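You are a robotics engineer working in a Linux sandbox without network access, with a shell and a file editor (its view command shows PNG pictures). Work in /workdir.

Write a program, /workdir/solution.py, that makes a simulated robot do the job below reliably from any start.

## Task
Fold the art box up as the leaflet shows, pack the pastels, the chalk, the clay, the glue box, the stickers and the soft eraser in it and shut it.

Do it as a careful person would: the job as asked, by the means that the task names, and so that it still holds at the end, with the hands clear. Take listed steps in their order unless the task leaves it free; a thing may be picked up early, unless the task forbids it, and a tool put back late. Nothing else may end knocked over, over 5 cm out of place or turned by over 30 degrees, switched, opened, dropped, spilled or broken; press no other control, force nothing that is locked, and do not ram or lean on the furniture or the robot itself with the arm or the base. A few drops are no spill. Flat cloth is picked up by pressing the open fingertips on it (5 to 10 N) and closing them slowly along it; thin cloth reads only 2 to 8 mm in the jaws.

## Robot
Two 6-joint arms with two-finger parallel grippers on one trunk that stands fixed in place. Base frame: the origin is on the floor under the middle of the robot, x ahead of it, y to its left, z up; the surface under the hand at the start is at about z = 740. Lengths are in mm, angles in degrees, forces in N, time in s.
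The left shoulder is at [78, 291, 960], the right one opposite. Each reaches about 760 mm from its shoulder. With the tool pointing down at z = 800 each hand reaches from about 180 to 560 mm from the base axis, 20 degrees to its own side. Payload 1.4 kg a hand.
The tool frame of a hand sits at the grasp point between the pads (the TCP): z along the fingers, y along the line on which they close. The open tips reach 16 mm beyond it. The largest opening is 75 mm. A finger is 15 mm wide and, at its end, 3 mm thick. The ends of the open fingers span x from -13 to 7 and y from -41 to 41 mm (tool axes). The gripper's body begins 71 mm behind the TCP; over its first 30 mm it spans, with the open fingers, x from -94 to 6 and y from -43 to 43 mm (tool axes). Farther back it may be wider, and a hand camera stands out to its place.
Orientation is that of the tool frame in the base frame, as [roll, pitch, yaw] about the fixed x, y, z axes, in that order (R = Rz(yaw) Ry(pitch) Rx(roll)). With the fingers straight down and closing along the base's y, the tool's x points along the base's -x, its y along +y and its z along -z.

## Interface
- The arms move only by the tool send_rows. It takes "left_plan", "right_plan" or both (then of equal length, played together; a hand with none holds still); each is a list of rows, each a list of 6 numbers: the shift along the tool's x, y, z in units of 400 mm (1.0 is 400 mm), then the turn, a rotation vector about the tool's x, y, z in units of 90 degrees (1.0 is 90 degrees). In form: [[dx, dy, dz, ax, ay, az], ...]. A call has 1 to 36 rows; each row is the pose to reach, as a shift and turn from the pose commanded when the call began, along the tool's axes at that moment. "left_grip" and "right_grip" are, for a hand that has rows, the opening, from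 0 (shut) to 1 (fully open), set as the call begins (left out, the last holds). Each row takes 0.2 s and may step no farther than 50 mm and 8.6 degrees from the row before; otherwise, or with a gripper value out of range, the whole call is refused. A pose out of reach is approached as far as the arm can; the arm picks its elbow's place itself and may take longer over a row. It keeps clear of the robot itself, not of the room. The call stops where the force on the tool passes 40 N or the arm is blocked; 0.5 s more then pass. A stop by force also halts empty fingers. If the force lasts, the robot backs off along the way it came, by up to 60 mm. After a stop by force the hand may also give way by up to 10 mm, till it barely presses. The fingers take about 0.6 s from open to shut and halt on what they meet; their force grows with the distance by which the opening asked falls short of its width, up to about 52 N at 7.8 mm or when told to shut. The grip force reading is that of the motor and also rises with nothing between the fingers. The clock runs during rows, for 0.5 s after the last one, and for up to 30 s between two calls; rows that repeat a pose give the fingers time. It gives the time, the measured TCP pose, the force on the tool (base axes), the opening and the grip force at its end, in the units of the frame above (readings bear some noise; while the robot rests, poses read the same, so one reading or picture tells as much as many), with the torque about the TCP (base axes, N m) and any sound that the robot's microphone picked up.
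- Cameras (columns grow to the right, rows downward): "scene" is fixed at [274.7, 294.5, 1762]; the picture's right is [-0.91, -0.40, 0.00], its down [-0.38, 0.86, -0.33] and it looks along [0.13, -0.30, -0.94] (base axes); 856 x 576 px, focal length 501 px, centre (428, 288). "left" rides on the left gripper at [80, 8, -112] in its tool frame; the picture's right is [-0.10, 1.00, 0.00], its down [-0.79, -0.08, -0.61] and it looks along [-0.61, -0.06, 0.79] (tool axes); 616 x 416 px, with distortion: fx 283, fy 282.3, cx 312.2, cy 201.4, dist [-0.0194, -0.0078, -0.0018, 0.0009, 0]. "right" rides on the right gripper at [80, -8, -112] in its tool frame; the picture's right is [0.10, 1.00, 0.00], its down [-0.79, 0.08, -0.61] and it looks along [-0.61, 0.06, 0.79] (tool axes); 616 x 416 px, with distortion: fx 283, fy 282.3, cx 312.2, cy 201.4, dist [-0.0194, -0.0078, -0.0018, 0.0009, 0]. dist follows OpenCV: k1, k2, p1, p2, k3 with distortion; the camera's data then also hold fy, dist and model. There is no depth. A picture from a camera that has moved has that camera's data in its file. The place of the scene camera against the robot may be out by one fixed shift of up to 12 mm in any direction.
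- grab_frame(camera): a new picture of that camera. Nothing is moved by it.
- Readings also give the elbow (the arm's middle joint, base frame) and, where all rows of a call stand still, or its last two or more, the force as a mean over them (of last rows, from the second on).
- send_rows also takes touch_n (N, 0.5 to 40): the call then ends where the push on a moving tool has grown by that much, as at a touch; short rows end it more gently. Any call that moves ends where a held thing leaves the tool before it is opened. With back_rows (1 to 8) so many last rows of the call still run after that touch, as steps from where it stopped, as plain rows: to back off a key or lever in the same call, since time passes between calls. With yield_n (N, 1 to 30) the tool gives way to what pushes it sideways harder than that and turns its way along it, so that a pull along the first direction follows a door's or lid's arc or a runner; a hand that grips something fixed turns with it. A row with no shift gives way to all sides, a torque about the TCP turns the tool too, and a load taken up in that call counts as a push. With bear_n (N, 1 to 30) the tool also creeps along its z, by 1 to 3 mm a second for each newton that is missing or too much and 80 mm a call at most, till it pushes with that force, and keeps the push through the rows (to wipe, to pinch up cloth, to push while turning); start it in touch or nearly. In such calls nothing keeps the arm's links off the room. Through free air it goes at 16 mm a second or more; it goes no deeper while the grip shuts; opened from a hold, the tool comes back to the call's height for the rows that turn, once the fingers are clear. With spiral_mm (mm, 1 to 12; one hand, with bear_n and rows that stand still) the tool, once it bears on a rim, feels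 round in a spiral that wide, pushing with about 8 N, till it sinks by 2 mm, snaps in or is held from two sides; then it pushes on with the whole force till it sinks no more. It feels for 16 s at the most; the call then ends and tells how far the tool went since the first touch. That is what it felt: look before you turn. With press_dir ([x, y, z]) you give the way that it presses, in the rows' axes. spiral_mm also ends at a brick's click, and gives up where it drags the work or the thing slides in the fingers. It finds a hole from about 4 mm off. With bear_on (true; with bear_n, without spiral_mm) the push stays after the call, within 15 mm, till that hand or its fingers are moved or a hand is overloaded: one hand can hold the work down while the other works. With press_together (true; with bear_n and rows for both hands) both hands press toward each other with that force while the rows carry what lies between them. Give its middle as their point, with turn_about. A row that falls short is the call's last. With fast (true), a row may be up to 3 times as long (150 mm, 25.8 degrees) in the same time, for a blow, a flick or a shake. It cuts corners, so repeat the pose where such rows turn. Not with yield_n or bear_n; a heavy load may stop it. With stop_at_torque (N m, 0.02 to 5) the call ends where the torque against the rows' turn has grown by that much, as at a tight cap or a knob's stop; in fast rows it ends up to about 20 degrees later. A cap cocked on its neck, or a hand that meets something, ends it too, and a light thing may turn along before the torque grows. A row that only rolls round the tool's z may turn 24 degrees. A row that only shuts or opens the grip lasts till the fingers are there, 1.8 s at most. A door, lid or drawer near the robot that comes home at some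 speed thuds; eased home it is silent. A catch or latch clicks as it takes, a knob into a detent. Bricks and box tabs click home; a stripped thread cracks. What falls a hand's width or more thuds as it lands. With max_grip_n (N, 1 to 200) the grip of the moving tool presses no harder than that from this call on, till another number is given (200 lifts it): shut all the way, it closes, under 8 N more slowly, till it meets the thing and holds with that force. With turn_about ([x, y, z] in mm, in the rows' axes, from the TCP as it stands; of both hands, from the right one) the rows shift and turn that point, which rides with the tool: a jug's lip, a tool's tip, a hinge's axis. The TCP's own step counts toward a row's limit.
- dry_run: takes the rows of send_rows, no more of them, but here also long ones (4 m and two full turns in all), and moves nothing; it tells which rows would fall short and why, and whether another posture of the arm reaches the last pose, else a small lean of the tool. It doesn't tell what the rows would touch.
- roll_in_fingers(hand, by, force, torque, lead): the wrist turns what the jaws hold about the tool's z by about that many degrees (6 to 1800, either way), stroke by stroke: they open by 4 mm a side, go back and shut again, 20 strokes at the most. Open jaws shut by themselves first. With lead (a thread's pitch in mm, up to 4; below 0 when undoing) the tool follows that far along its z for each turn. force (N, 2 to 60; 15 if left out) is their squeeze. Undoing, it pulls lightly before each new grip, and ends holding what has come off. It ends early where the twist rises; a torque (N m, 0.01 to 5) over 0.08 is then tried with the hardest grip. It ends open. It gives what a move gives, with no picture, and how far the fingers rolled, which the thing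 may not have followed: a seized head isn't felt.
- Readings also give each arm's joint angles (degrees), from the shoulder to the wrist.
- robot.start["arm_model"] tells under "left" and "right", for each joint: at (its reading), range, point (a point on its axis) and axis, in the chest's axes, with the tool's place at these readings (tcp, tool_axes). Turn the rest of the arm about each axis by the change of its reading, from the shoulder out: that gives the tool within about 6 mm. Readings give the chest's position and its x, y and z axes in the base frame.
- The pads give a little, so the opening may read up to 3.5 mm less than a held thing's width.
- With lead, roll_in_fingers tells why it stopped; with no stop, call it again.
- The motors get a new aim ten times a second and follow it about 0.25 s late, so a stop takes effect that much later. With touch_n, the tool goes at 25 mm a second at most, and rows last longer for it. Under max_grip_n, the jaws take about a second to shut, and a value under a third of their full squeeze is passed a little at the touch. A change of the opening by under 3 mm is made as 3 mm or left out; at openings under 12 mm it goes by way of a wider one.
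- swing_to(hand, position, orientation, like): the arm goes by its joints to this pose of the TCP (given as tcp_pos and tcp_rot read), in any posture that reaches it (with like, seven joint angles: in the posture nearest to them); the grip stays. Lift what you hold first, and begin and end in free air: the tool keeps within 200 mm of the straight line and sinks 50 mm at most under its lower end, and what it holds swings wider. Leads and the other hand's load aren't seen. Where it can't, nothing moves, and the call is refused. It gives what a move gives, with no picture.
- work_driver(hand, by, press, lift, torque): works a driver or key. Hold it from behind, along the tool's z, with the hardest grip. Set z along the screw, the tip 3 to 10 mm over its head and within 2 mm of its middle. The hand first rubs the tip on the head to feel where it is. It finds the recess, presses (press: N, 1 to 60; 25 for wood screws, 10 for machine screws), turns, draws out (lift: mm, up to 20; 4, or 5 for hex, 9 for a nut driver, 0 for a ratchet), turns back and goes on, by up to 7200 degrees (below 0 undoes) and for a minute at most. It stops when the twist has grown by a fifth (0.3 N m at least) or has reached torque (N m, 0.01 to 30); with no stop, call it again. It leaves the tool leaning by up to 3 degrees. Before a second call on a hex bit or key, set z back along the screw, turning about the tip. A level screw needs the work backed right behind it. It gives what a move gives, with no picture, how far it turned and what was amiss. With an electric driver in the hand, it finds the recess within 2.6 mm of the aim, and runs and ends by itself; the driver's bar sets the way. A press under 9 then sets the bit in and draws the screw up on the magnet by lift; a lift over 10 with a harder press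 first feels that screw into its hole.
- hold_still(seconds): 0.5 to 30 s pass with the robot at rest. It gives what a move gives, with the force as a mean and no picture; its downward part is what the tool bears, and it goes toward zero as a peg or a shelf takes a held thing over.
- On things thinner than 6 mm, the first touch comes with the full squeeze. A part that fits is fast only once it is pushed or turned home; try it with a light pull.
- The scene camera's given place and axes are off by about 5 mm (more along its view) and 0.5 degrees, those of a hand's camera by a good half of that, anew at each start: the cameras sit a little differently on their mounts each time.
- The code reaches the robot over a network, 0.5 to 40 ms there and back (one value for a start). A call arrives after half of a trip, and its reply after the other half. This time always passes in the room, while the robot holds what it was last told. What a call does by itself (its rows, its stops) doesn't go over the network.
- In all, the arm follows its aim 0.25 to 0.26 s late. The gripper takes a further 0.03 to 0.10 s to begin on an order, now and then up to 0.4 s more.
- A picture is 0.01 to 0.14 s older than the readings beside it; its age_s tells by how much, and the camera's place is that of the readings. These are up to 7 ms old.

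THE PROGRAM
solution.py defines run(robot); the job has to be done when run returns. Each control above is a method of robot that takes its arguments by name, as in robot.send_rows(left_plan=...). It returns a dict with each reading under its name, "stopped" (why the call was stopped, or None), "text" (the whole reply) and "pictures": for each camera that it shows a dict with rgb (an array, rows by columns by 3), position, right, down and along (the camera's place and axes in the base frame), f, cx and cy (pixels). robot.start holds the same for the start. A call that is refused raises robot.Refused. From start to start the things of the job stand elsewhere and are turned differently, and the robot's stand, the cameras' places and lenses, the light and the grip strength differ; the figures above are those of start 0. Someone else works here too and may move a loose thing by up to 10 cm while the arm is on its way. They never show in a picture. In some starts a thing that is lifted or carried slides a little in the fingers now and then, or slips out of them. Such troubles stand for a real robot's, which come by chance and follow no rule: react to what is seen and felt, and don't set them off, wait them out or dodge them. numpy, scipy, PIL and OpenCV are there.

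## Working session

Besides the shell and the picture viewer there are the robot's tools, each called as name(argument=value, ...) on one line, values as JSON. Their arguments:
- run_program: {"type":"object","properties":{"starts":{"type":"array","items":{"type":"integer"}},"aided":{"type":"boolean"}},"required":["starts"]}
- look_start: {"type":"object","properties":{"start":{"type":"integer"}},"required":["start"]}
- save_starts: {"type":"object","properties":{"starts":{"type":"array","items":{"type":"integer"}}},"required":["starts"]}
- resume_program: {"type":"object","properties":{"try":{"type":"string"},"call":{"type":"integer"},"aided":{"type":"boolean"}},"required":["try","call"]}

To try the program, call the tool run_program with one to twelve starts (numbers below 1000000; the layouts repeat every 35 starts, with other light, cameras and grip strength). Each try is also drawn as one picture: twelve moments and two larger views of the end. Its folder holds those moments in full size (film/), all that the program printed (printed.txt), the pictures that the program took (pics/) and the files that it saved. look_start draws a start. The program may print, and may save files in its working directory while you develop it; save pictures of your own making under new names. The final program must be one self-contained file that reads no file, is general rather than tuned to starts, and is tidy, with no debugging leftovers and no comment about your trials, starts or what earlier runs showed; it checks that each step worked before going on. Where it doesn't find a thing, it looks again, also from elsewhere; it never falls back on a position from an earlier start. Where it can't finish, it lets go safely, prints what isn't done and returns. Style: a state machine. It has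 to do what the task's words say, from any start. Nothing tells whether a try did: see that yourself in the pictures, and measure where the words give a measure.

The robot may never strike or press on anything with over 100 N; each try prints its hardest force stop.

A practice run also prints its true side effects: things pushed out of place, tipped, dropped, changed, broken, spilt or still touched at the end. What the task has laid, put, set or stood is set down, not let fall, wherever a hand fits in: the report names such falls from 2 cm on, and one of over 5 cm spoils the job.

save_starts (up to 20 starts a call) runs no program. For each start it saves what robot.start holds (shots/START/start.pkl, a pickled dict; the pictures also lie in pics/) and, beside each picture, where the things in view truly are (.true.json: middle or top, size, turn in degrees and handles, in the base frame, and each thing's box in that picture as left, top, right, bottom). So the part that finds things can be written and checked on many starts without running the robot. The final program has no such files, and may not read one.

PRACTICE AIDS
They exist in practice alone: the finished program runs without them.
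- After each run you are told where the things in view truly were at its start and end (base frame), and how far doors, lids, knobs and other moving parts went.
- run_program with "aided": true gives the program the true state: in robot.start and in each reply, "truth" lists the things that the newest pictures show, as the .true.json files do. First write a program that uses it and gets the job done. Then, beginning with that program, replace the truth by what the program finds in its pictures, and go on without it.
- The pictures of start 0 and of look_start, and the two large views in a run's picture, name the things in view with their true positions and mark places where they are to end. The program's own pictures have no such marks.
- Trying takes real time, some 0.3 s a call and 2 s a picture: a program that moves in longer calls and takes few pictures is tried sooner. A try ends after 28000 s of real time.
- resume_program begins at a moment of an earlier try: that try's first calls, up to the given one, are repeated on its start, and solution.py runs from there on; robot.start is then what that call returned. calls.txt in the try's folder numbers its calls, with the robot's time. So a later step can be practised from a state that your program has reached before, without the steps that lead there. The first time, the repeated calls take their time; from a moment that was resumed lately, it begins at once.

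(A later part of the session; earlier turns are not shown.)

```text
truly, at the end (base frame, mm): art box wall top middle [388.0, -141.0, 795.0], turned to 88.7 degrees (shut 90.0, open 0.0); art box front wall middle [389.0, -144.0, 768.0], turned to 89.5 degrees (shut 90.0, open 0.0); art box inner wall middle [387.0, -137.0, 769.0], turned to 90.5 degrees (shut 90.0, open 0.0); art box lid flap middle [387.0, -132.0, 766.0], turned to 85.2 degrees (shut 90.0, open 0.0); art box left side middle [274.0, -76.0, 768.0], turned to 89.7 degrees (shut 90.0, open 0.0); art box left lid wing middle [277.0, -70.0, 770.0], turned to 88.1 degrees (shut 90.0, open 0.0); art box lid middle [373.0, -51.0, 791.0], turned to 94.6 degrees (shut 90.0, open 0.0); art box back wall middle [359.0, 28.0, 768.0], turned to 87.7 degrees (shut 90.0, open 0.0); art box right lid wing middle [469.0, -37.0, 770.0], turned to 88.4 degrees (shut 90.0, open 0.0); art box right side middle [474.0, -41.0, 768.0], turned to 89.7 degrees (shut 90.0, open 0.0)
truly, parts that move: art box front wall turns from 90 (shut) to 0 (open) degrees: -0 at the start, -0 to 90.5 on the way, 89.5 at the end; art box wall top turns from 90 (shut) to 0 (open) degrees: -0 at the start, -0 to 97.3 on the way, 88.7 at the end; art box left front ear turns from 90 (shut) to 0 (open) degrees: -0 at the start, -76.9 to 145.1 on the way, 89.6 at the end; art box inner wall turns from 90 (shut) to 0 (open) degrees: -0 at the start, -0 to 120.2 on the way, 90.5 at the end; art box left side turns from 90 (shut) to 0 (open) degrees: 0 at the start, 0 to 160.8 on the way, 89.7 at the end; art box right front ear turns from 90 (shut) to 0 (open) degrees: -0 at the start, -70.1 to 145.5 on the way, 89.6 at the end; art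 box right side turns from 90 (shut) to 0 (open) degrees: 0 at the start, 0 to 159.5 on the way, 89.7 at the end; art box back wall turns from 90 (shut) to 0 (open) degrees: -0 at the start, -2 to 90.5 on the way, 87.7 at the end
The box is folded up, packed and shut.

start 3101: the program ran to its end; ended at 996 s after 540 calls; force stops 0; side effects: none; picture: runs/122_start3101/film.png
truly, at the start (base frame, mm): art box middle [521.0, -101.0, 741.0], turned 13.0 degrees; pastels middle [505.0, 368.0, 748.0], turned 43.0 degrees; art box inside top [520.0, -100.0, 743.0], turned 13.0 degrees; chalk middle [744.0, 279.0, 750.0], turned 37.0 degrees; clay middle [345.0, 253.0, 749.0], turned 27.0 degrees; glue box middle [631.0, -330.0, 750.0], turned -28.0 degrees; stickers middle [392.0, -435.0, 750.0], turned 151.0 degrees; soft eraser middle [316.0, -442.0, 748.0], turned 58.0 degrees; art box left side middle [396.0, -131.0, 741.0], turned to 0.0 degrees (shut 90.0, open 0.0); art box left front ear middle [423.0, -241.0, 741.0], turned to -0.0 degrees (shut 90.0, open 0.0); art box left back ear middle [370.0, -22.0, 741.0], turned to 0.0 degrees (shut 90.0, open 0.0); art box front wall middle [547.0, -211.0, 741.0], turned to -0.0 degrees (shut 90.0, open 0.0); art box wall top middle [554.0, -240.0, 741.0], turned to -0.0 degrees (shut 90.0, open 0.0); art box inner wall middle [561.0, -269.0, 741.0], turned to -0.0 degrees (shut 90.0, open 0.0); art box back wall middle [494.0, 9.0, 741.0], turned to -0.0 degrees (shut 90.0, open 0.0); art box lid flap middle [445.0, 215.0, 741.0], turned to 0.0 degrees (shut 90.0, open 0.0)
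truly, at the end (base frame, mm): art box middle [374.0, -34.0, 741.0], turned 9.0 degrees; art box wall top middle [388.0, -117.0, 795.0], turned to 89.2 degrees (shut 90.0, open 0.0); art box front wall middle [388.0, -120.0, 768.0], turned to 89.5 degrees (shut 90.0, open 0.0); art box inner wall middle [387.0, -113.0, 769.0], turned to 90.1 degrees (shut 90.0, open 0.0); art box lid flap middle [386.0, -108.0, 767.0], turned to 85.5 degrees (shut 90.0, open 0.0); art box back wall middle [360.0, 52.0, 768.0], turned to 87.7 degrees (shut 90.0, open 0.0); art box left side middle [274.0, -51.0, 768.0], turned to 89.7 degrees (shut 90.0, open 0.0); art box left lid wing middle [278.0, -46.0, 771.0], turned to 90.6 degrees (shut 90.0, open 0.0); art box lid middle [373.0, -27.0, 792.0], turned to 94.2 degrees (shut 90.0, open 0.0); art box right lid wing middle [470.0, -14.0, 771.0], turned to 88.5 degrees (shut 90.0, open 0.0); art box right side middle [474.0, -18.0, 768.0], turned to 89.7 degrees (shut 90.0, open 0.0)
truly, parts that move: art box left side turns from 90 (shut) to 0 (open) degrees: 0 at the start, 0 to 160.9 on the way, 89.7 at the end; art box left front ear turns from 90 (shut) to 0 (open) degrees: -0 at the start, -77.5 to 145 on the way, 89.6 at the end; art box left back ear turns from 90 (shut) to 0 (open) degrees: 0 at the start, -77.4 to 172 on the way, 89.5 at the end; art box front wall turns from 90 (shut) to 0 (open) degrees: -0 at the start, -0 to 90.5 on the way, 89.5 at the end; art box wall top turns from 90 (shut) to 0 (open) degrees: -0 at the start, -0 to 97.4 on the way, 89.2 at the end; art box inner wall turns from 90 (shut) to 0 (open) degrees: -0 at the start, -0 to 120.8 on the way, 90.1 at the end; art box back wall turns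 from 90 (shut) to 0 (open) degrees: -0 at the start, -1.9 to 90.5 on the way, 87.7 at the end; art box lid flap turns from 90 (shut) to 0 (open) degrees: 0 at the start, -0.6 to 149.3 on the way, 85.5 at the end
The box is folded up, packed and shut.

start 3102: the program ran to its end; ended at 1060 s after 566 calls; force stops 0; side effects: none; picture: runs/122_start3102/film.png
truly, at the start (base frame, mm): art box middle [367.0, -99.0, 741.0], turned 20.0 degrees; pastels middle [367.0, 368.0, 748.0], turned 18.0 degrees; art box inside top [366.0, -98.0, 743.0], turned 20.0 degrees; chalk middle [525.0, 301.0, 750.0], turned 177.0 degrees; clay middle [529.0, 175.0, 749.0], turned -174.0 degrees; glue box middle [310.0, -465.0, 750.0], turned 67.0 degrees; stickers middle [540.0, -366.0, 750.0], turned 8.0 degrees; soft eraser middle [444.0, -350.0, 748.0], turned -148.0 degrees; art box left front ear middle [285.0, -249.0, 741.0], turned to -0.0 degrees (shut 90.0, open 0.0); art box lid flap middle [254.0, 205.0, 741.0], turned to 0.0 degrees (shut 90.0, open 0.0); art box inner wall middle [426.0, -261.0, 741.0], turned to -0.0 degrees (shut 90.0, open 0.0); art box wall top middle [416.0, -234.0, 741.0], turned to -0.0 degrees (shut 90.0, open 0.0); art box front wall middle [406.0, -206.0, 741.0], turned to -0.0 degrees (shut 90.0, open 0.0); art box right lid wing middle [399.0, 152.0, 741.0], turned to 0.0 degrees (shut 90.0, open 0.0); art box left side middle [246.0, -144.0, 741.0], turned to 0.0 degrees (shut 90.0, open 0.0); art box lid middle [290.0, 108.0, 741.0], turned to -0.0 degrees (shut 90.0, open 0.0)
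truly, at the end (base frame, mm): art box inside top [369.0, -33.0, 743.0], turned 10.0 degrees; art box wall top middle [384.0, -117.0, 795.0], turned to 87.4 degrees (shut 90.0, open 0.0); art box left front ear middle [313.0, -129.0, 768.0], turned to 89.6 degrees (shut 90.0, open 0.0); art box front wall middle [385.0, -120.0, 768.0], turned to 89.5 degrees (shut 90.0, open 0.0); art box inner wall middle [384.0, -113.0, 769.0], turned to 91.8 degrees (shut 90.0, open 0.0); art box lid flap middle [383.0, -109.0, 766.0], turned to 85.2 degrees (shut 90.0, open 0.0); art box back wall middle [354.0, 52.0, 768.0], turned to 87.8 degrees (shut 90.0, open 0.0); art box left side middle [270.0, -52.0, 768.0], turned to 89.7 degrees (shut 90.0, open 0.0); art box left lid wing middle [273.0, -47.0, 770.0], turned to 88.1 degrees (shut 90.0, open 0.0); art box lid middle [369.0, -28.0, 791.0], turned to 94.6 degrees (shut 90.0, open 0.0); art box left back ear middle [284.0, 35.0, 768.0], turned to 89.6 degrees (shut 90.0, open 0.0); art box right lid wing middle [464.0, -13.0, 770.0], turned to 91.2 degrees (shut 90.0, open 0.0); art box right side middle [470.0, -17.0, 768.0], turned to 89.7 degrees (shut 90.0, open 0.0)
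truly, parts that move: art box left front ear turns from 90 (shut) to 0 (open) degrees: -0 at the start, -77.7 to 145 on the way, 89.6 at the end; art box lid flap turns from 90 (shut) to 0 (open) degrees: 0 at the start, -0.9 to 148.8 on the way, 85.2 at the end; art box inner wall turns from 90 (shut) to 0 (open) degrees: -0 at the start, -0.1 to 119.9 on the way, 91.8 at the end; art box wall top turns from 90 (shut) to 0 (open) degrees: -0 at the start, -0 to 97.5 on the way, 87.4 at the end; art box front wall turns from 90 (shut) to 0 (open) degrees: -0 at the start, -0 to 90.5 on the way, 89.5 at the end; art box right lid wing turns from 90 (shut) to 0 (open) degrees: 0 at the start, -0.7 to 155.5 on the way, 91.2 at the end; art box left side turns from 90 (shut) to 0 (open) degrees: 0 at the start, 0 to 161 on the way, 89.7 at the end; art box lid turns from 90 (shut) to 0 (open) degrees: -0 at the start, -0.8 to 94.6 on the way, 94.6 at the end
back_ears: a move fell short
The box is folded up, packed and shut.

start 3103: the program ran to its end; ended at 950 s after 510 calls; force stops 0; side effects: none; picture: runs/122_start3103/film.png
truly, at the start (base frame, mm): art box middle [450.0, -146.0, 741.0], turned -5.0 degrees; pastels middle [320.0, 320.0, 748.0], turned -11.0 degrees; art box inside top [450.0, -145.0, 743.0], turned -5.0 degrees; chalk middle [648.0, 294.0, 750.0], turned 113.0 degrees; clay middle [432.0, 372.0, 749.0], turned 135.0 degrees; glue box middle [484.0, -450.0, 750.0], turned 136.0 degrees; stickers middle [621.0, -453.0, 750.0], turned 59.0 degrees; soft eraser middle [311.0, -321.0, 748.0], turned 119.0 degrees; art box left front ear middle [313.0, -248.0, 741.0], turned to -0.0 degrees (shut 90.0, open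 0.0); art box left side middle [322.0, -136.0, 741.0], turned to 0.0 degrees (shut 90.0, open 0.0); art box front wall middle [440.0, -259.0, 741.0], turned to -0.0 degrees (shut 90.0, open 0.0); art box wall top middle [438.0, -289.0, 741.0], turned to -0.0 degrees (shut 90.0, open 0.0); art box inner wall middle [436.0, -318.0, 741.0], turned to -0.0 degrees (shut 90.0, open 0.0); art box left back ear middle [331.0, -24.0, 741.0], turned to 0.0 degrees (shut 90.0, open 0.0); art box back wall middle [459.0, -34.0, 741.0], turned to -0.0 degrees (shut 90.0, open 0.0); art box right front ear middle [568.0, -269.0, 741.0], turned to -0.0 degrees (shut 90.0, open 0.0)
truly, at the end (base frame, mm): art box inside top [400.0, -58.0, 743.0], turned 9.0 degrees; art box wall top middle [414.0, -142.0, 795.0], turned to 89.4 degrees (shut 90.0, open 0.0); art box front wall middle [414.0, -146.0, 768.0], turned to 89.5 degrees (shut 90.0, open 0.0); art box inner wall middle [413.0, -139.0, 769.0], turned to 89.8 degrees (shut 90.0, open 0.0); art box lid flap middle [412.0, -134.0, 766.0], turned to 85.4 degrees (shut 90.0, open 0.0); art box left side middle [300.0, -76.0, 768.0], turned to 89.7 degrees (shut 90.0, open 0.0); art box left lid wing middle [303.0, -71.0, 771.0], turned to 88.1 degrees (shut 90.0, open 0.0); art box lid middle [399.0, -53.0, 792.0], turned to 94.4 degrees (shut 90.0, open 0.0); art box back wall middle [386.0, 27.0, 768.0], turned to 87.7 degrees (shut 90.0, open 0.0); art box right lid wing middle [496.0, -40.0, 771.0], turned to 88.7 degrees (shut 90.0, open 0.0); art box right side middle [500.0, -43.0, 768.0], turned to 89.7 degrees (shut 90.0, open 0.0)
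truly, parts that move: art box left front ear turns from 90 (shut) to 0 (open) degrees: -0 at the start, -78.8 to 144.6 on the way, 89.6 at the end; art box left side turns from 90 (shut) to 0 (open) degrees: 0 at the start, 0 to 161.3 on the way, 89.7 at the end; art box front wall turns from 90 (shut) to 0 (open) degrees: -0 at the start, -0 to 90.5 on the way, 89.5 at the end; art box wall top turns from 90 (shut) to 0 (open) degrees: -0 at the start, -0 to 96.6 on the way, 89.4 at the end; art box inner wall turns from 90 (shut) to 0 (open) degrees: -0 at the start, -0 to 120.6 on the way, 89.8 at the end; art box left back ear turns from 90 (shut) to 0 (open) degrees: 0 at the start, -78.8 to 172 on the way, 89.5 at the end; art box back wall turns from 90 (shut) to 0 (open) degrees: -0 at the start, -2 to 90.5 on the way, 87.7 at the end; art box right front ear turns from 90 (shut) to 0 (open) degrees: -0 at the start, -73.7 to 145.9 on the way, 89.6 at the end
The box is folded up, packed and shut.

start 3104: the program ran to its end; ended at 966 s after 534 calls; force stops 0; side effects: none; picture: runs/122_start3104/film.png
truly, at the start (base frame, mm): art box middle [503.0, -173.0, 741.0], turned -14.0 degrees; pastels middle [449.0, 272.0, 748.0], turned -171.0 degrees; art box inside top [504.0, -171.0, 743.0], turned -14.0 degrees; chalk middle [554.0, 245.0, 750.0], turned 90.0 degrees; clay middle [717.0, 295.0, 749.0], turned -135.0 degrees; glue box middle [444.0, -465.0, 750.0], turned -29.0 degrees; stickers middle [687.0, -364.0, 750.0], turned -137.0 degrees; soft eraser middle [741.0, -478.0, 748.0], turned 114.0 degrees; art box left lid wing middle [442.0, 73.0, 741.0], turned to 0.0 degrees (shut 90.0, open 0.0); art box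 left front ear middle [352.0, -252.0, 741.0], turned to -0.0 degrees (shut 90.0, open 0.0); art box left back ear middle [405.0, -33.0, 741.0], turned to 0.0 degrees (shut 90.0, open 0.0); art box left side middle [379.0, -143.0, 741.0], turned to 0.0 degrees (shut 90.0, open 0.0); art box front wall middle [477.0, -283.0, 741.0], turned to -0.0 degrees (shut 90.0, open 0.0); art box wall top middle [470.0, -312.0, 741.0], turned to -0.0 degrees (shut 90.0, open 0.0); art box inner wall middle [463.0, -340.0, 741.0], turned to -0.0 degrees (shut 90.0, open 0.0); art box lid middle [555.0, 42.0, 741.0], turned to 0.0 degrees (shut 90.0, open 0.0)
truly, at the end (base frame, mm): art box inside top [426.0, -36.0, 743.0], turned 9.0 degrees; art box wall top middle [440.0, -120.0, 795.0], turned to 82.2 degrees (shut 90.0, open 0.0); art box front wall middle [440.0, -123.0, 768.0], turned to 89.5 degrees (shut 90.0, open 0.0); art box inner wall middle [439.0, -116.0, 769.0], turned to 96.9 degrees (shut 90.0, open 0.0); art box lid flap middle [439.0, -112.0, 766.0], turned to 85.2 degrees (shut 90.0, open 0.0); art box left side middle [326.0, -54.0, 768.0], turned to 89.7 degrees (shut 90.0, open 0.0); art box left lid wing middle [329.0, -49.0, 770.0], turned to 88.1 degrees (shut 90.0, open 0.0); art box back wall middle [413.0, 49.0, 768.0], turned to 87.7 degrees (shut 90.0, open 0.0); art box lid middle [425.0, -31.0, 791.0], turned to 94.6 degrees (shut 90.0, open 0.0); art box right lid wing middle [522.0, -18.0, 770.0], turned to 88.2 degrees (shut 90.0, open 0.0); art box right side middle [527.0, -21.0, 768.0], turned to 89.7 degrees (shut 90.0, open 0.0)
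truly, parts that move: art box left lid wing turns from 90 (shut) to 0 (open) degrees: 0 at the start, 0 to 149.8 on the way, 88.1 at the end; art box left front ear turns from 90 (shut) to 0 (open) degrees: -0 at the start, -78.3 to 144.8 on the way, 89.6 at the end; art box left back ear turns from 90 (shut) to 0 (open) degrees: 0 at the start, -78.2 to 172 on the way, 89.5 at the end; art box left side turns from 90 (shut) to 0 (open) degrees: 0 at the start, -1.9 to 161.1 on the way, 89.7 at the end; art box front wall turns from 90 (shut) to 0 (open) degrees: -0 at the start, -0 to 90.5 on the way, 89.5 at the end; art box wall top turns from 90 (shut) to 0 (open) degrees: -0 at the start, -0 to 91.9 on the way, 82.2 at the end; art box inner wall turns from 90 (shut) to 0 (open) degrees: -0 at the start, -0 to 119.8 on the way, 96.9 at the end; art box lid turns from 90 (shut) to 0 (open) degrees: 0 at the start, -1.2 to 94.6 on the way, 94.6 at the end
The box is folded up, packed and shut.

start 3105: the program ran to its end; ended at 939 s after 508 calls; force stops 0; side effects: none; picture: runs/122_start3105/film.png
truly, at the start (base frame, mm): art box middle [461.0, -111.0, 741.0], turned 0.0 degrees; pastels middle [312.0, 308.0, 748.0], turned 93.0 degrees; art box inside top [461.0, -110.0, 743.0], turned 0.0 degrees; chalk middle [594.0, 296.0, 750.0], turned -97.0 degrees; clay middle [423.0, 337.0, 749.0], turned -167.0 degrees; glue box middle [413.0, -396.0, 750.0], turned 1.0 degrees; stickers middle [310.0, -307.0, 750.0], turned -9.0 degrees; soft eraser middle [554.0, -418.0, 748.0], turned -25.0 degrees; art box left lid wing middle [345.0, 114.0, 741.0], turned to 0.0 degrees (shut 90.0, open 0.0); art box left front ear middle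 [332.0, -223.0, 741.0], turned to -0.0 degrees (shut 90.0, open 0.0); art box left back ear middle [334.0, 2.0, 741.0], turned to 0.0 degrees (shut 90.0, open 0.0); art box left side middle [333.0, -110.0, 741.0], turned to 0.0 degrees (shut 90.0, open 0.0); art box lid middle [463.0, 110.0, 741.0], turned to 0.0 degrees (shut 90.0, open 0.0); art box front wall middle [460.0, -225.0, 741.0], turned to -0.0 degrees (shut 90.0, open 0.0); art box wall top middle [460.0, -255.0, 741.0], turned to -0.0 degrees (shut 90.0, open 0.0); art box inner wall middle [460.0, -284.0, 741.0], turned to -0.0 degrees (shut 90.0, open 0.0)
truly, at the end (base frame, mm): art box middle [400.0, -36.0, 741.0], turned 10.0 degrees; art box wall top middle [414.0, -119.0, 795.0], turned to 89.2 degrees (shut 90.0, open 0.0); art box front wall middle [415.0, -122.0, 768.0], turned to 89.5 degrees (shut 90.0, open 0.0); art box inner wall middle [414.0, -115.0, 769.0], turned to 90.0 degrees (shut 90.0, open 0.0); art box lid flap middle [413.0, -111.0, 769.0], turned to 86.3 degrees (shut 90.0, open 0.0); art box left side middle [300.0, -54.0, 768.0], turned to 89.7 degrees (shut 90.0, open 0.0); art box left lid wing middle [304.0, -49.0, 772.0], turned to 90.8 degrees (shut 90.0, open 0.0); art box back wall middle [385.0, 50.0, 768.0], turned to 87.7 degrees (shut 90.0, open 0.0); art box lid middle [399.0, -29.0, 793.0], turned to 93.5 degrees (shut 90.0, open 0.0); art box right lid wing middle [495.0, -16.0, 772.0], turned to 91.8 degrees (shut 90.0, open 0.0); art box right side middle [500.0, -19.0, 768.0], turned to 90.0 degrees (shut 90.0, open 0.0)
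truly, parts that move: art box left lid wing turns from 90 (shut) to 0 (open) degrees: 0 at the start, 0 to 154.6 on the way, 90.8 at the end; art box left front ear turns from 90 (shut) to 0 (open) degrees: -0 at the start, -78.2 to 145.1 on the way, 89.6 at the end; art box left back ear turns from 90 (shut) to 0 (open) degrees: 0 at the start, -78.1 to 172 on the way, 89.5 at the end; art box left side turns from 90 (shut) to 0 (open) degrees: 0 at the start, -0.1 to 161.1 on the way, 89.7 at the end; art box lid turns from 90 (shut) to 0 (open) degrees: 0 at the start, -0.9 to 94.6 on the way, 93.5 at the end; art box front wall turns from 90 (shut) to 0 (open) degrees: -0 at the start, -0 to 90.5 on the way, 89.5 at the end; art box wall top turns from 90 (shut) to 0 (open) degrees: -0 at the start, -0 to 97.5 on the way, 89.2 at the end; art box inner wall turns from 90 (shut) to 0 (open) degrees: -0 at the start, -0 to 120.4 on the way, 90 at the end
The box is folded up, packed and shut.
```

```bash
cd /workdir; cat dev/ver2.py; python3 dev/ver2.py /tmp/w.png runs/122_start*; python3 dev/leaf2.py runs/122_start*
```

```text
"""ver2.py out.png rundir... : per try the last hand picture of the contents and the end, three tries a row"""
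import sys,glob,numpy as np,cv2
n=lambda f:int(f.split('/')[-1].split('_')[0])
cells=[]
for d in sys.argv[2:]:
    allp=sorted(glob.glob(d+'/pics/*.png'),key=n); sc=[f for f in allp if 'scene' in f]
    k=max(n(b) for a,b in zip(sc,sc[1:]) if n(b)-n(a)==1)
    hand=[f for f in allp if k-3<=n(f)<=k+2 and 'scene' not in f]
    a=cv2.resize(cv2.imread(hand[0])[:300,130:490],(264,220),interpolation=cv2.INTER_AREA)
    b=cv2.resize(cv2.imread(sorted(glob.glob(d+'/film/*.png'))[-1])[:,80:560],(264,220),interpolation=cv2.INTER_AREA)
    c=np.hstack([a,b]); cv2.putText(c,d[-4:],(4,20),0,0.7,(0,0,255),2); cells.append(c)
while len(cells)%3: cells.append(cells[0]*0)
cv2.imwrite(sys.argv[1],np.vstack([np.hstack(cells[i:i+3]) for i in range(0,len(cells),3)]))
12 tries; 1 moved
122_start3100 L20 2/3
```

View /tmp/w.png

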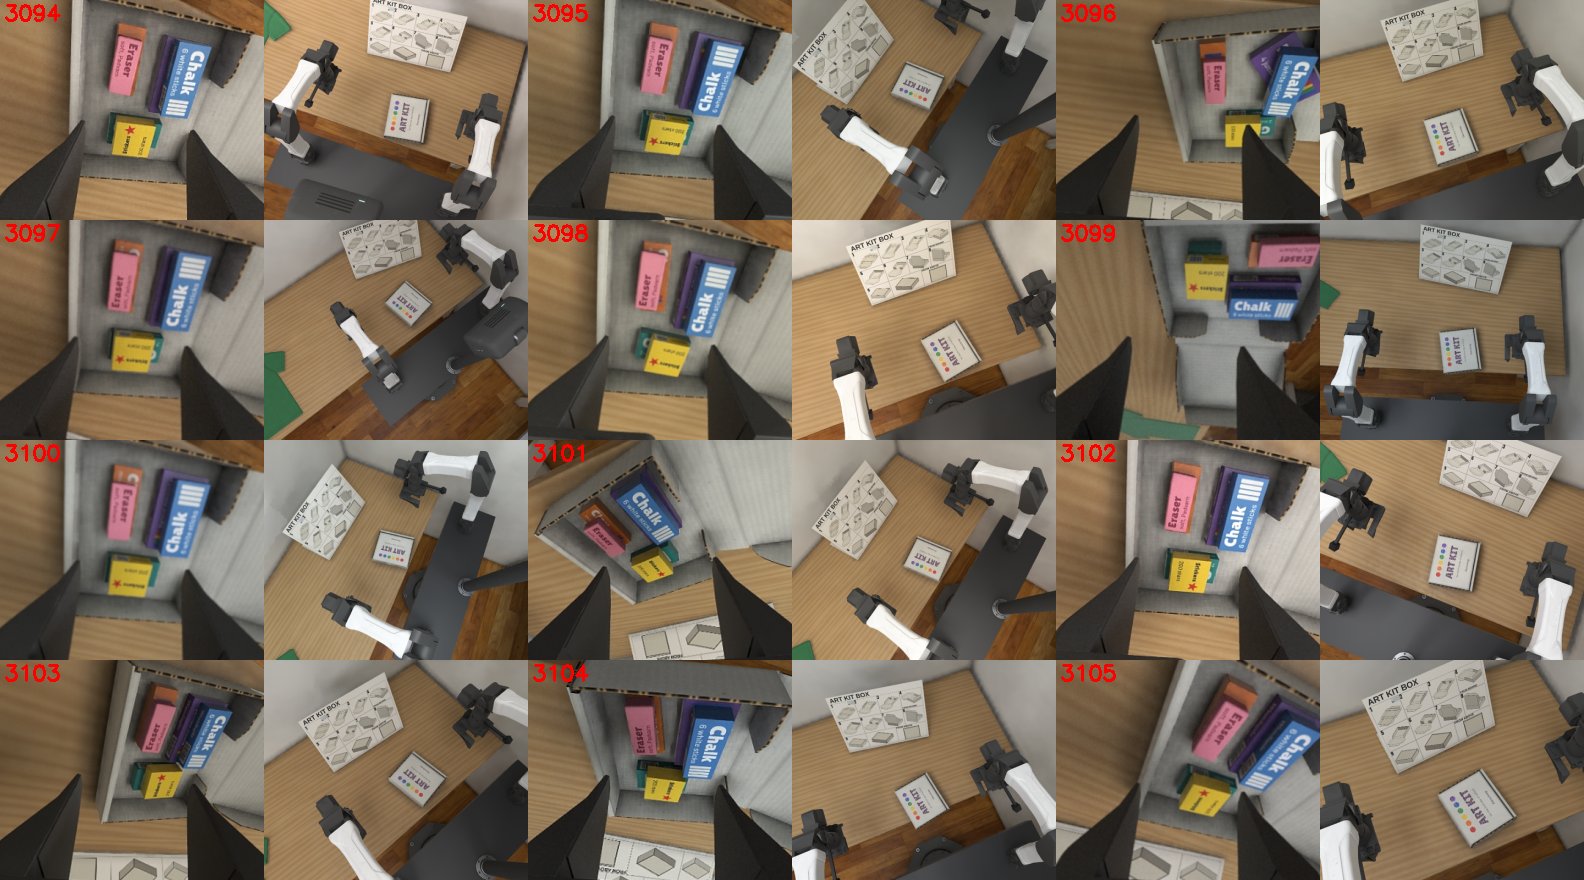

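run_program(starts=[3157,3161,3106,3107,3108,3109,3110,3111,3112,3113,3114,3127])

```text
start 3157: the program ran to its end; ended at 1158 s after 658 calls; force stops 0; side effects: none; picture: runs/123_start3157/film.png
truly, at the start (base frame, mm): art box middle [358.0, -341.0, 741.0], turned -66.0 degrees; pastels middle [771.0, -144.0, 748.0], turned -113.0 degrees; art box inside top [360.0, -340.0, 743.0], turned -66.0 degrees; chalk middle [713.0, 35.0, 750.0], turned -68.0 degrees; clay middle [643.0, -70.0, 749.0], turned -38.0 degrees; glue box middle [379.0, -687.0, 750.0], turned -41.0 degrees; stickers middle [67.0, -482.0, 750.0], turned 125.0 degrees; soft eraser middle [321.0, -582.0, 748.0], turned 133.0 degrees; art box right front ear middle [307.0, -503.0, 741.0], turned to -0.0 degrees (shut 90.0, open 0.0); art box inner wall middle [200.0, -410.0, 741.0], turned to -0.0 degrees (shut 90.0, open 0.0); art box wall top middle [227.0, -399.0, 741.0], turned to -0.0 degrees (shut 90.0, open 0.0); art box front wall middle [255.0, -387.0, 741.0], turned to -0.0 degrees (shut 90.0, open 0.0); art box right side middle [410.0, -458.0, 741.0], turned to 0.0 degrees (shut 90.0, open 0.0); art box left front ear middle [204.0, -269.0, 741.0], turned to -0.0 degrees (shut 90.0, open 0.0); art box right back ear middle [513.0, -413.0, 741.0], turned to 0.0 degrees (shut 90.0, open 0.0)
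truly, at the end (base frame, mm): art box middle [398.0, -162.0, 741.0], turned 1.0 degrees; art box wall top middle [399.0, -245.0, 795.0], turned to 89.6 degrees (shut 90.0, open 0.0); art box front wall middle [399.0, -249.0, 768.0], turned to 89.5 degrees (shut 90.0, open 0.0); art box lid flap middle [398.0, -237.0, 770.0], turned to 86.7 degrees (shut 90.0, open 0.0); art box inner wall middle [399.0, -241.0, 768.0], turned to 89.6 degrees (shut 90.0, open 0.0); art box lid middle [398.0, -155.0, 793.0], turned to 93.1 degrees (shut 90.0, open 0.0); art box left lid wing middle [300.0, -159.0, 773.0], turned to 88.0 degrees (shut 90.0, open 0.0); art box left side middle [296.0, -163.0, 768.0], turned to 89.7 degrees (shut 90.0, open 0.0); art box right side middle [499.0, -161.0, 768.0], turned to 89.7 degrees (shut 90.0, open 0.0); art box back wall middle [397.0, -74.0, 768.0], turned to 87.6 degrees (shut 90.0, open 0.0); art kit leaflet middle [638.0, -572.0, 873.0], turned -140.0 degrees
truly, parts that move: art box right front ear turns from 90 (shut) to 0 (open) degrees: -0 at the start, -76.1 to 145.4 on the way, 89.6 at the end; art box inner wall turns from 90 (shut) to 0 (open) degrees: -0 at the start, -0 to 119.7 on the way, 89.6 at the end; art box wall top turns from 90 (shut) to 0 (open) degrees: -0 at the start, -0 to 97.4 on the way, 89.6 at the end; art box front wall turns from 90 (shut) to 0 (open) degrees: -0 at the start, -0 to 90.5 on the way, 89.5 at the end; art box right side turns from 90 (shut) to 0 (open) degrees: 0 at the start, 0 to 160.7 on the way, 89.7 at the end; art box left front ear turns from 90 (shut) to 0 (open) degrees: -0 at the start, -78.3 to 145.3 on the way, 89.7 at the end; art box right back ear turns from 90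 (shut) to 0 (open) degrees: 0 at the start, -76 to 172 on the way, 89.9 at the end; art box left side turns from 90 (shut) to 0 (open) degrees: 0 at the start, 0 to 161.2 on the way, 89.7 at the end
pack: an arm was stopped in row 20 (right hand): the held thing left the tool; the commanded pose is now the measured one
The box is folded up, packed and shut.

start 3161: the program ran to its end; ended at 842 s after 459 calls; force stops 0; side effects: none; picture: runs/123_start3161/film.png
truly, at the start (base frame, mm): art box middle [510.0, -111.0, 741.0], turned -23.0 degrees; pastels middle [383.0, 380.0, 748.0], turned 157.0 degrees; art box inside top [510.0, -110.0, 743.0], turned -23.0 degrees; chalk middle [523.0, 324.0, 750.0], turned 163.0 degrees; clay middle [714.0, 280.0, 749.0], turned 130.0 degrees; glue box middle [399.0, -425.0, 750.0], turned 20.0 degrees; stickers middle [594.0, -390.0, 750.0], turned 37.0 degrees; soft eraser middle [737.0, -361.0, 748.0], turned -50.0 degrees; art box left front ear middle [348.0, -165.0, 741.0], turned to -0.0 degrees (shut 90.0, open 0.0); art box left side middle [392.0, -61.0, 741.0], turned to 0.0 degrees (shut 90.0, open 0.0); art box inner wall middle [442.0, -270.0, 741.0], turned to -0.0 degrees (shut 90.0, open 0.0); art box wall top middle [453.0, -243.0, 741.0], turned to -0.0 degrees (shut 90.0, open 0.0); art box front wall middle [465.0, -216.0, 741.0], turned to -0.0 degrees (shut 90.0, open 0.0); art box left back ear middle [436.0, 42.0, 741.0], turned to 0.0 degrees (shut 90.0, open 0.0); art box right front ear middle [583.0, -265.0, 741.0], turned to -0.0 degrees (shut 90.0, open 0.0); art box left lid wing middle [490.0, 141.0, 741.0], turned to 0.0 degrees (shut 90.0, open 0.0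)
truly, at the end (base frame, mm): art box inside top [398.0, -37.0, 743.0], turned 10.0 degrees; art box wall top middle [413.0, -121.0, 795.0], turned to 86.6 degrees (shut 90.0, open 0.0); art box front wall middle [414.0, -124.0, 768.0], turned to 89.5 degrees (shut 90.0, open 0.0); art box inner wall middle [412.0, -117.0, 769.0], turned to 92.6 degrees (shut 90.0, open 0.0); art box lid flap middle [411.0, -113.0, 766.0], turned to 85.4 degrees (shut 90.0, open 0.0); art box left side middle [298.0, -57.0, 768.0], turned to 89.7 degrees (shut 90.0, open 0.0); art box left lid wing middle [301.0, -52.0, 770.0], turned to 88.1 degrees (shut 90.0, open 0.0); art box back wall middle [382.0, 47.0, 768.0], turned to 87.9 degrees (shut 90.0, open 0.0); art box lid middle [397.0, -32.0, 791.0], turned to 94.4 degrees (shut 90.0, open 0.0); art box right side middle [498.0, -21.0, 768.0], turned to 89.7 degrees (shut 90.0, open 0.0)
truly, parts that move: art box left front ear turns from 90 (shut) to 0 (open) degrees: -0 at the start, -76.2 to 145.2 on the way, 89.6 at the end; art box left side turns from 90 (shut) to 0 (open) degrees: 0 at the start, 0 to 160.5 on the way, 89.7 at the end; art box inner wall turns from 90 (shut) to 0 (open) degrees: -0 at the start, -0 to 120.2 on the way, 92.6 at the end; art box wall top turns from 90 (shut) to 0 (open) degrees: -0 at the start, -0 to 97.4 on the way, 86.6 at the end; art box front wall turns from 90 (shut) to 0 (open) degrees: -0 at the start, -0 to 90.5 on the way, 89.5 at the end; art box left back ear turns from 90 (shut) to 0 (open) degrees: 0 at the start, -76.1 to 172 on the way, 89.6 at the end; art box right front ear turns from 90 (shut) to 0 (open) degrees: -0 at the start, -63.2 to 145 on the way, 89.6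 at the end; art box left lid wing turns from 90 (shut) to 0 (open) degrees: 0 at the start, -0.3 to 149.5 on the way, 88.1 at the end
The box is folded up, packed and shut.

start 3106: the program ran to its end; ended at 908 s after 493 calls; force stops 0; side effects: none; picture: runs/123_start3106/film.png
truly, at the start (base frame, mm): art box middle [413.0, -97.0, 741.0], turned 5.0 degrees; pastels middle [298.0, 365.0, 748.0], turned 45.0 degrees; art box inside top [413.0, -96.0, 743.0], turned 5.0 degrees; chalk middle [516.0, 477.0, 750.0], turned 159.0 degrees; clay middle [406.0, 323.0, 749.0], turned -13.0 degrees; glue box middle [300.0, -426.0, 750.0], turned -148.0 degrees; stickers middle [551.0, -339.0, 750.0], turned -114.0 degrees; soft eraser middle [462.0, -436.0, 748.0], turned 178.0 degrees; art box left front ear middle [295.0, -220.0, 741.0], turned to -0.0 degrees (shut 90.0, open 0.0); art box left side middle [286.0, -108.0, 741.0], turned to 0.0 degrees (shut 90.0, open 0.0); art box left lid wing middle [277.0, 116.0, 741.0], turned to 0.0 degrees (shut 90.0, open 0.0); art box lid middle [394.0, 123.0, 741.0], turned to 0.0 degrees (shut 90.0, open 0.0); art box front wall middle [423.0, -210.0, 741.0], turned to -0.0 degrees (shut 90.0, open 0.0); art box lid flap middle [385.0, 226.0, 741.0], turned to 0.0 degrees (shut 90.0, open 0.0); art box wall top middle [426.0, -240.0, 741.0], turned to -0.0 degrees (shut 90.0, open 0.0); art box left back ear middle [276.0, 4.0, 741.0], turned to 0.0 degrees (shut 90.0, open 0.0)
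truly, at the end (base frame, mm): art box wall top middle [390.0, -144.0, 795.0], turned to 87.0 degrees (shut 90.0, open 0.0); art box front wall middle [391.0, -147.0, 768.0], turned to 89.5 degrees (shut 90.0, open 0.0); art box inner wall middle [390.0, -140.0, 769.0], turned to 92.2 degrees (shut 90.0, open 0.0); art box lid flap middle [389.0, -135.0, 766.0], turned to 85.4 degrees (shut 90.0, open 0.0); art box left side middle [275.0, -80.0, 768.0], turned to 89.7 degrees (shut 90.0, open 0.0); art box left lid wing middle [278.0, -75.0, 771.0], turned to 88.1 degrees (shut 90.0, open 0.0); art box lid middle [374.0, -55.0, 791.0], turned to 94.4 degrees (shut 90.0, open 0.0); art box back wall middle [359.0, 25.0, 768.0], turned to 87.7 degrees (shut 90.0, open 0.0); art box right lid wing middle [470.0, -39.0, 771.0], turned to 88.3 degrees (shut 90.0, open 0.0); art box right side middle [475.0, -43.0, 768.0], turned to 89.7 degrees (shut 90.0, open 0.0)
truly, parts that move: art box left front ear turns from 90 (shut) to 0 (open) degrees: -0 at the start, -75.9 to 145.2 on the way, 89.6 at the end; art box left side turns from 90 (shut) to 0 (open) degrees: 0 at the start, 0 to 160.5 on the way, 89.7 at the end; art box left lid wing turns from 90 (shut) to 0 (open) degrees: 0 at the start, 0 to 149.8 on the way, 88.1 at the end; art box lid turns from 90 (shut) to 0 (open) degrees: 0 at the start, -0.9 to 94.6 on the way, 94.4 at the end; art box front wall turns from 90 (shut) to 0 (open) degrees: -0 at the start, -0 to 90.5 on the way, 89.5 at the end; art box lid flap turns from 90 (shut) to 0 (open) degrees: 0 at the start, -6.3 to 149 on the way, 85.4 at the end; art box wall top turns from 90 (shut) to 0 (open) degrees: -0 at the start, -0 to 97.4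 on the way, 87 at the end; art box left back ear turns from 90 (shut) to 0 (open) degrees: 0 at the start, -75.9 to 172 on the way, 89.8 at the end
The box is folded up, packed and shut.

start 3107: the program ran to its end; ended at 938 s after 512 calls; force stops 0; side effects: none; picture: runs/123_start3107/film.png
truly, at the start (base frame, mm): art box middle [442.0, -141.0, 741.0], turned -20.0 degrees; pastels middle [545.0, 348.0, 748.0], turned -53.0 degrees; art box inside top [442.0, -140.0, 743.0], turned -20.0 degrees; chalk middle [389.0, 285.0, 750.0], turned -9.0 degrees; clay middle [651.0, 312.0, 749.0], turned -124.0 degrees; glue box middle [338.0, -437.0, 750.0], turned -50.0 degrees; stickers middle [428.0, -464.0, 750.0], turned 69.0 degrees; soft eraser middle [694.0, -342.0, 748.0], turned -116.0 degrees; art box left front ear middle [283.0, -204.0, 741.0], turned to -0.0 degrees (shut 90.0, open 0.0); art box front wall middle [403.0, -248.0, 741.0], turned to -0.0 degrees (shut 90.0, open 0.0); art box wall top middle [393.0, -276.0, 741.0], turned to -0.0 degrees (shut 90.0, open 0.0); art box inner wall middle [383.0, -304.0, 741.0], turned to -0.0 degrees (shut 90.0, open 0.0); art box left side middle [321.0, -98.0, 741.0], turned to 0.0 degrees (shut 90.0, open 0.0); art box right front ear middle [524.0, -291.0, 741.0], turned to -0.0 degrees (shut 90.0, open 0.0); art box left back ear middle [360.0, 8.0, 741.0], turned to 0.0 degrees (shut 90.0, open 0.0); art box right side middle [562.0, -185.0, 741.0], turned to 0.0 degrees (shut 90.0, open 0.0)
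truly, at the end (base frame, mm): art box wall top middle [388.0, -122.0, 795.0], turned to 87.9 degrees (shut 90.0, open 0.0); art box front wall middle [388.0, -126.0, 768.0], turned to 89.5 degrees (shut 90.0, open 0.0); art box inner wall middle [387.0, -118.0, 769.0], turned to 91.3 degrees (shut 90.0, open 0.0); art box lid flap middle [386.0, -114.0, 766.0], turned to 85.3 degrees (shut 90.0, open 0.0); art box left side middle [274.0, -57.0, 768.0], turned to 89.8 degrees (shut 90.0, open 0.0); art box back wall middle [359.0, 47.0, 768.0], turned to 87.7 degrees (shut 90.0, open 0.0); art box left lid wing middle [277.0, -52.0, 771.0], turned to 88.1 degrees (shut 90.0, open 0.0); art box lid middle [373.0, -33.0, 791.0], turned to 94.5 degrees (shut 90.0, open 0.0); art box right lid wing middle [469.0, -19.0, 771.0], turned to 88.2 degrees (shut 90.0, open 0.0); art box right side middle [474.0, -23.0, 768.0], turned to 89.7 degrees (shut 90.0, open 0.0)
truly, parts that move: art box left front ear turns from 90 (shut) to 0 (open) degrees: -0 at the start, -77.3 to 144.8 on the way, 89.6 at the end; art box front wall turns from 90 (shut) to 0 (open) degrees: -0 at the start, -0 to 90.5 on the way, 89.5 at the end; art box wall top turns from 90 (shut) to 0 (open) degrees: -0 at the start, -0 to 96.5 on the way, 87.9 at the end; art box inner wall turns from 90 (shut) to 0 (open) degrees: -0 at the start, -0 to 119.7 on the way, 91.3 at the end; art box left side turns from 90 (shut) to 0 (open) degrees: 0 at the start, 0 to 160.9 on the way, 89.8 at the end; art box right front ear turns from 90 (shut) to 0 (open) degrees: -0 at the start, -58 to 145.5 on the way, 89.6 at the end; art box left back ear turns from 90 (shut) to 0 (open) degrees: 0 at the start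, -77.2 to 172 on the way, 89.5 at the end; art box right side turns from 90 (shut) to 0 (open) degrees: 0 at the start, 0 to 155.9 on the way, 89.7 at the end
The box is folded up, packed and shut.

start 3108: the program ran to its end; ended at 991 s after 558 calls; force stops 0; side effects: none; picture: runs/123_start3108/film.png
truly, at the start (base frame, mm): art box middle [542.0, -69.0, 741.0], turned 32.0 degrees; pastels middle [424.0, 344.0, 748.0], turned -80.0 degrees; art box inside top [541.0, -68.0, 743.0], turned 32.0 degrees; chalk middle [527.0, 341.0, 750.0], turned 152.0 degrees; clay middle [458.0, 469.0, 749.0], turned 108.0 degrees; glue box middle [368.0, -396.0, 750.0], turned 78.0 degrees; stickers middle [523.0, -392.0, 750.0], turned 49.0 degrees; soft eraser middle [474.0, -297.0, 748.0], turned 11.0 degrees; art box left back ear middle [374.0, -41.0, 741.0], turned to 0.0 degrees (shut 90.0, open 0.0); art box left side middle [433.0, -136.0, 741.0], turned to 0.0 degrees (shut 90.0, open 0.0); art box left lid wing middle [324.0, 60.0, 741.0], turned to 0.0 degrees (shut 90.0, open 0.0); art box left front ear middle [492.0, -232.0, 741.0], turned to -0.0 degrees (shut 90.0, open 0.0); art box back wall middle [483.0, 27.0, 741.0], turned to -0.0 degrees (shut 90.0, open 0.0); art box lid middle [426.0, 119.0, 741.0], turned to 0.0 degrees (shut 90.0, open 0.0); art box front wall middle [602.0, -165.0, 741.0], turned to -0.0 degrees (shut 90.0, open 0.0); art box wall top middle [617.0, -191.0, 741.0], turned to -0.0 degrees (shut 90.0, open 0.0)
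truly, at the end (base frame, mm): art box middle [398.0, -60.0, 741.0], turned 10.0 degrees; art box wall top middle [412.0, -143.0, 795.0], turned to 85.5 degrees (shut 90.0, open 0.0); art box front wall middle [413.0, -146.0, 768.0], turned to 89.5 degrees (shut 90.0, open 0.0); art box inner wall middle [412.0, -139.0, 769.0], turned to 93.7 degrees (shut 90.0, open 0.0); art box lid flap middle [411.0, -135.0, 769.0], turned to 86.4 degrees (shut 90.0, open 0.0); art box left side middle [298.0, -77.0, 768.0], turned to 89.7 degrees (shut 90.0, open 0.0); art box left lid wing middle [301.0, -73.0, 772.0], turned to 88.3 degrees (shut 90.0, open 0.0); art box lid middle [397.0, -53.0, 793.0], turned to 93.4 degrees (shut 90.0, open 0.0); art box back wall middle [384.0, 26.0, 768.0], turned to 87.7 degrees (shut 90.0, open 0.0); art box right lid wing middle [494.0, -40.0, 772.0], turned to 88.4 degrees (shut 90.0, open 0.0); art box right side middle [499.0, -43.0, 768.0], turned to 89.7 degrees (shut 90.0, open 0.0)
truly, parts that move: art box left back ear turns from 90 (shut) to 0 (open) degrees: 0 at the start, -77.4 to 172 on the way, 89.5 at the end; art box left side turns from 90 (shut) to 0 (open) degrees: 0 at the start, 0 to 160.9 on the way, 89.7 at the end; art box left lid wing turns from 90 (shut) to 0 (open) degrees: 0 at the start, -0.1 to 150.5 on the way, 88.3 at the end; art box left front ear turns from 90 (shut) to 0 (open) degrees: -0 at the start, -77.5 to 145.1 on the way, 89.6 at the end; art box back wall turns from 90 (shut) to 0 (open) degrees: -0 at the start, -2.2 to 90.5 on the way, 87.7 at the end; art box lid turns from 90 (shut) to 0 (open) degrees: 0 at the start, -0.9 to 94.4 on the way, 93.4 at the end; art box front wall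 turns from 90 (shut) to 0 (open) degrees: -0 at the start, -0 to 90.5 on the way, 89.5 at the end; art box wall top turns from 90 (shut) to 0 (open) degrees: -0 at the start, -0 to 92.3 on the way, 85.5 at the end
The box is folded up, packed and shut.

start 3109: the program ran to its end; ended at 836 s after 472 calls; force stops 0; side effects: none; picture: runs/123_start3109/film.png
truly, at the start (base frame, mm): art box middle [463.0, -37.0, 741.0], turned 22.0 degrees; pastels middle [392.0, 411.0, 748.0], turned 6.0 degrees; art box inside top [463.0, -36.0, 743.0], turned 22.0 degrees; chalk middle [503.0, 341.0, 750.0], turned 148.0 degrees; clay middle [614.0, 285.0, 749.0], turned 37.0 degrees; glue box middle [420.0, -359.0, 750.0], turned -107.0 degrees; stickers middle [533.0, -353.0, 750.0], turned 56.0 degrees; soft eraser middle [644.0, -244.0, 748.0], turned -68.0 degrees; art box left side middle [344.0, -85.0, 741.0], turned to 0.0 degrees (shut 90.0, open 0.0); art box left front ear middle [387.0, -190.0, 741.0], turned to -0.0 degrees (shut 90.0, open 0.0); art box left back ear middle [302.0, 19.0, 741.0], turned to 0.0 degrees (shut 90.0, open 0.0); art box front wall middle [506.0, -142.0, 741.0], turned to -0.0 degrees (shut 90.0, open 0.0); art box wall top middle [517.0, -170.0, 741.0], turned to -0.0 degrees (shut 90.0, open 0.0); art box back wall middle [421.0, 68.0, 741.0], turned to -0.0 degrees (shut 90.0, open 0.0); art box inner wall middle [528.0, -197.0, 741.0], turned to -0.0 degrees (shut 90.0, open 0.0); art box left lid wing middle [270.0, 127.0, 741.0], turned to 0.0 degrees (shut 90.0, open 0.0)
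truly, at the end (base frame, mm): art box wall top middle [414.0, -122.0, 795.0], turned to 87.7 degrees (shut 90.0, open 0.0); art box front wall middle [414.0, -126.0, 768.0], turned to 89.5 degrees (shut 90.0, open 0.0); art box inner wall middle [413.0, -119.0, 769.0], turned to 91.5 degrees (shut 90.0, open 0.0); art box lid flap middle [412.0, -114.0, 767.0], turned to 85.5 degrees (shut 90.0, open 0.0); art box left side middle [300.0, -56.0, 768.0], turned to 89.7 degrees (shut 90.0, open 0.0); art box left lid wing middle [304.0, -51.0, 771.0], turned to 88.4 degrees (shut 90.0, open 0.0); art box back wall middle [387.0, 47.0, 768.0], turned to 87.7 degrees (shut 90.0, open 0.0); art box lid middle [400.0, -33.0, 792.0], turned to 94.3 degrees (shut 90.0, open 0.0); art box right lid wing middle [496.0, -20.0, 771.0], turned to 88.2 degrees (shut 90.0, open 0.0); art box right side middle [501.0, -24.0, 768.0], turned to 89.7 degrees (shut 90.0, open 0.0)
truly, parts that move: art box left side turns from 90 (shut) to 0 (open) degrees: 0 at the start, -0.1 to 160.9 on the way, 89.7 at the end; art box left front ear turns from 90 (shut) to 0 (open) degrees: -0 at the start, -77.5 to 144.7 on the way, 89.6 at the end; art box left back ear turns from 90 (shut) to 0 (open) degrees: 0 at the start, -77.4 to 172 on the way, 89.5 at the end; art box front wall turns from 90 (shut) to 0 (open) degrees: -0 at the start, -0 to 90.5 on the way, 89.5 at the end; art box wall top turns from 90 (shut) to 0 (open) degrees: -0 at the start, -0 to 97.4 on the way, 87.7 at the end; art box back wall turns from 90 (shut) to 0 (open) degrees: -0 at the start, -2.1 to 90.5 on the way, 87.7 at the end; art box inner wall turns from 90 (shut) to 0 (open) degrees: -0 at the start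, -0 to 120.2 on the way, 91.5 at the end; art box left lid wing turns from 90 (shut) to 0 (open) degrees: 0 at the start, 0 to 150.7 on the way, 88.4 at the end
The box is folded up, packed and shut.

start 3110: the program ran to its end; ended at 969 s after 548 calls; force stops 0; side effects: none; picture: runs/123_start3110/film.png
truly, at the start (base frame, mm): art box middle [480.0, 93.0, 741.0], turned 180.0 degrees; pastels middle [323.0, 320.0, 748.0], turned 72.0 degrees; art box inside top [480.0, 91.0, 743.0], turned 180.0 degrees; chalk middle [426.0, 375.0, 750.0], turned -2.0 degrees; clay middle [690.0, 363.0, 749.0], turned -121.0 degrees; glue box middle [331.0, -416.0, 750.0], turned 100.0 degrees; stickers middle [627.0, -324.0, 750.0], turned 29.0 degrees; soft eraser middle [475.0, -385.0, 748.0], turned -62.0 degrees; art box right front ear middle [352.0, 206.0, 741.0], turned to -0.0 degrees (shut 90.0, open 0.0); art box right side middle [352.0, 93.0, 741.0], turned to 0.0 degrees (shut 90.0, open 0.0); art box front wall middle [480.0, 206.0, 741.0], turned to -0.0 degrees (shut 90.0, open 0.0); art box wall top middle [480.0, 236.0, 741.0], turned to -0.0 degrees (shut 90.0, open 0.0); art box inner wall middle [480.0, 265.0, 741.0], turned to -0.0 degrees (shut 90.0, open 0.0); art box right back ear middle [351.0, -19.0, 741.0], turned to 0.0 degrees (shut 90.0, open 0.0); art box back wall middle [479.0, -20.0, 741.0], turned to -0.0 degrees (shut 90.0, open 0.0); art box left front ear middle [608.0, 205.0, 741.0], turned to -0.0 degrees (shut 90.0, open 0.0)
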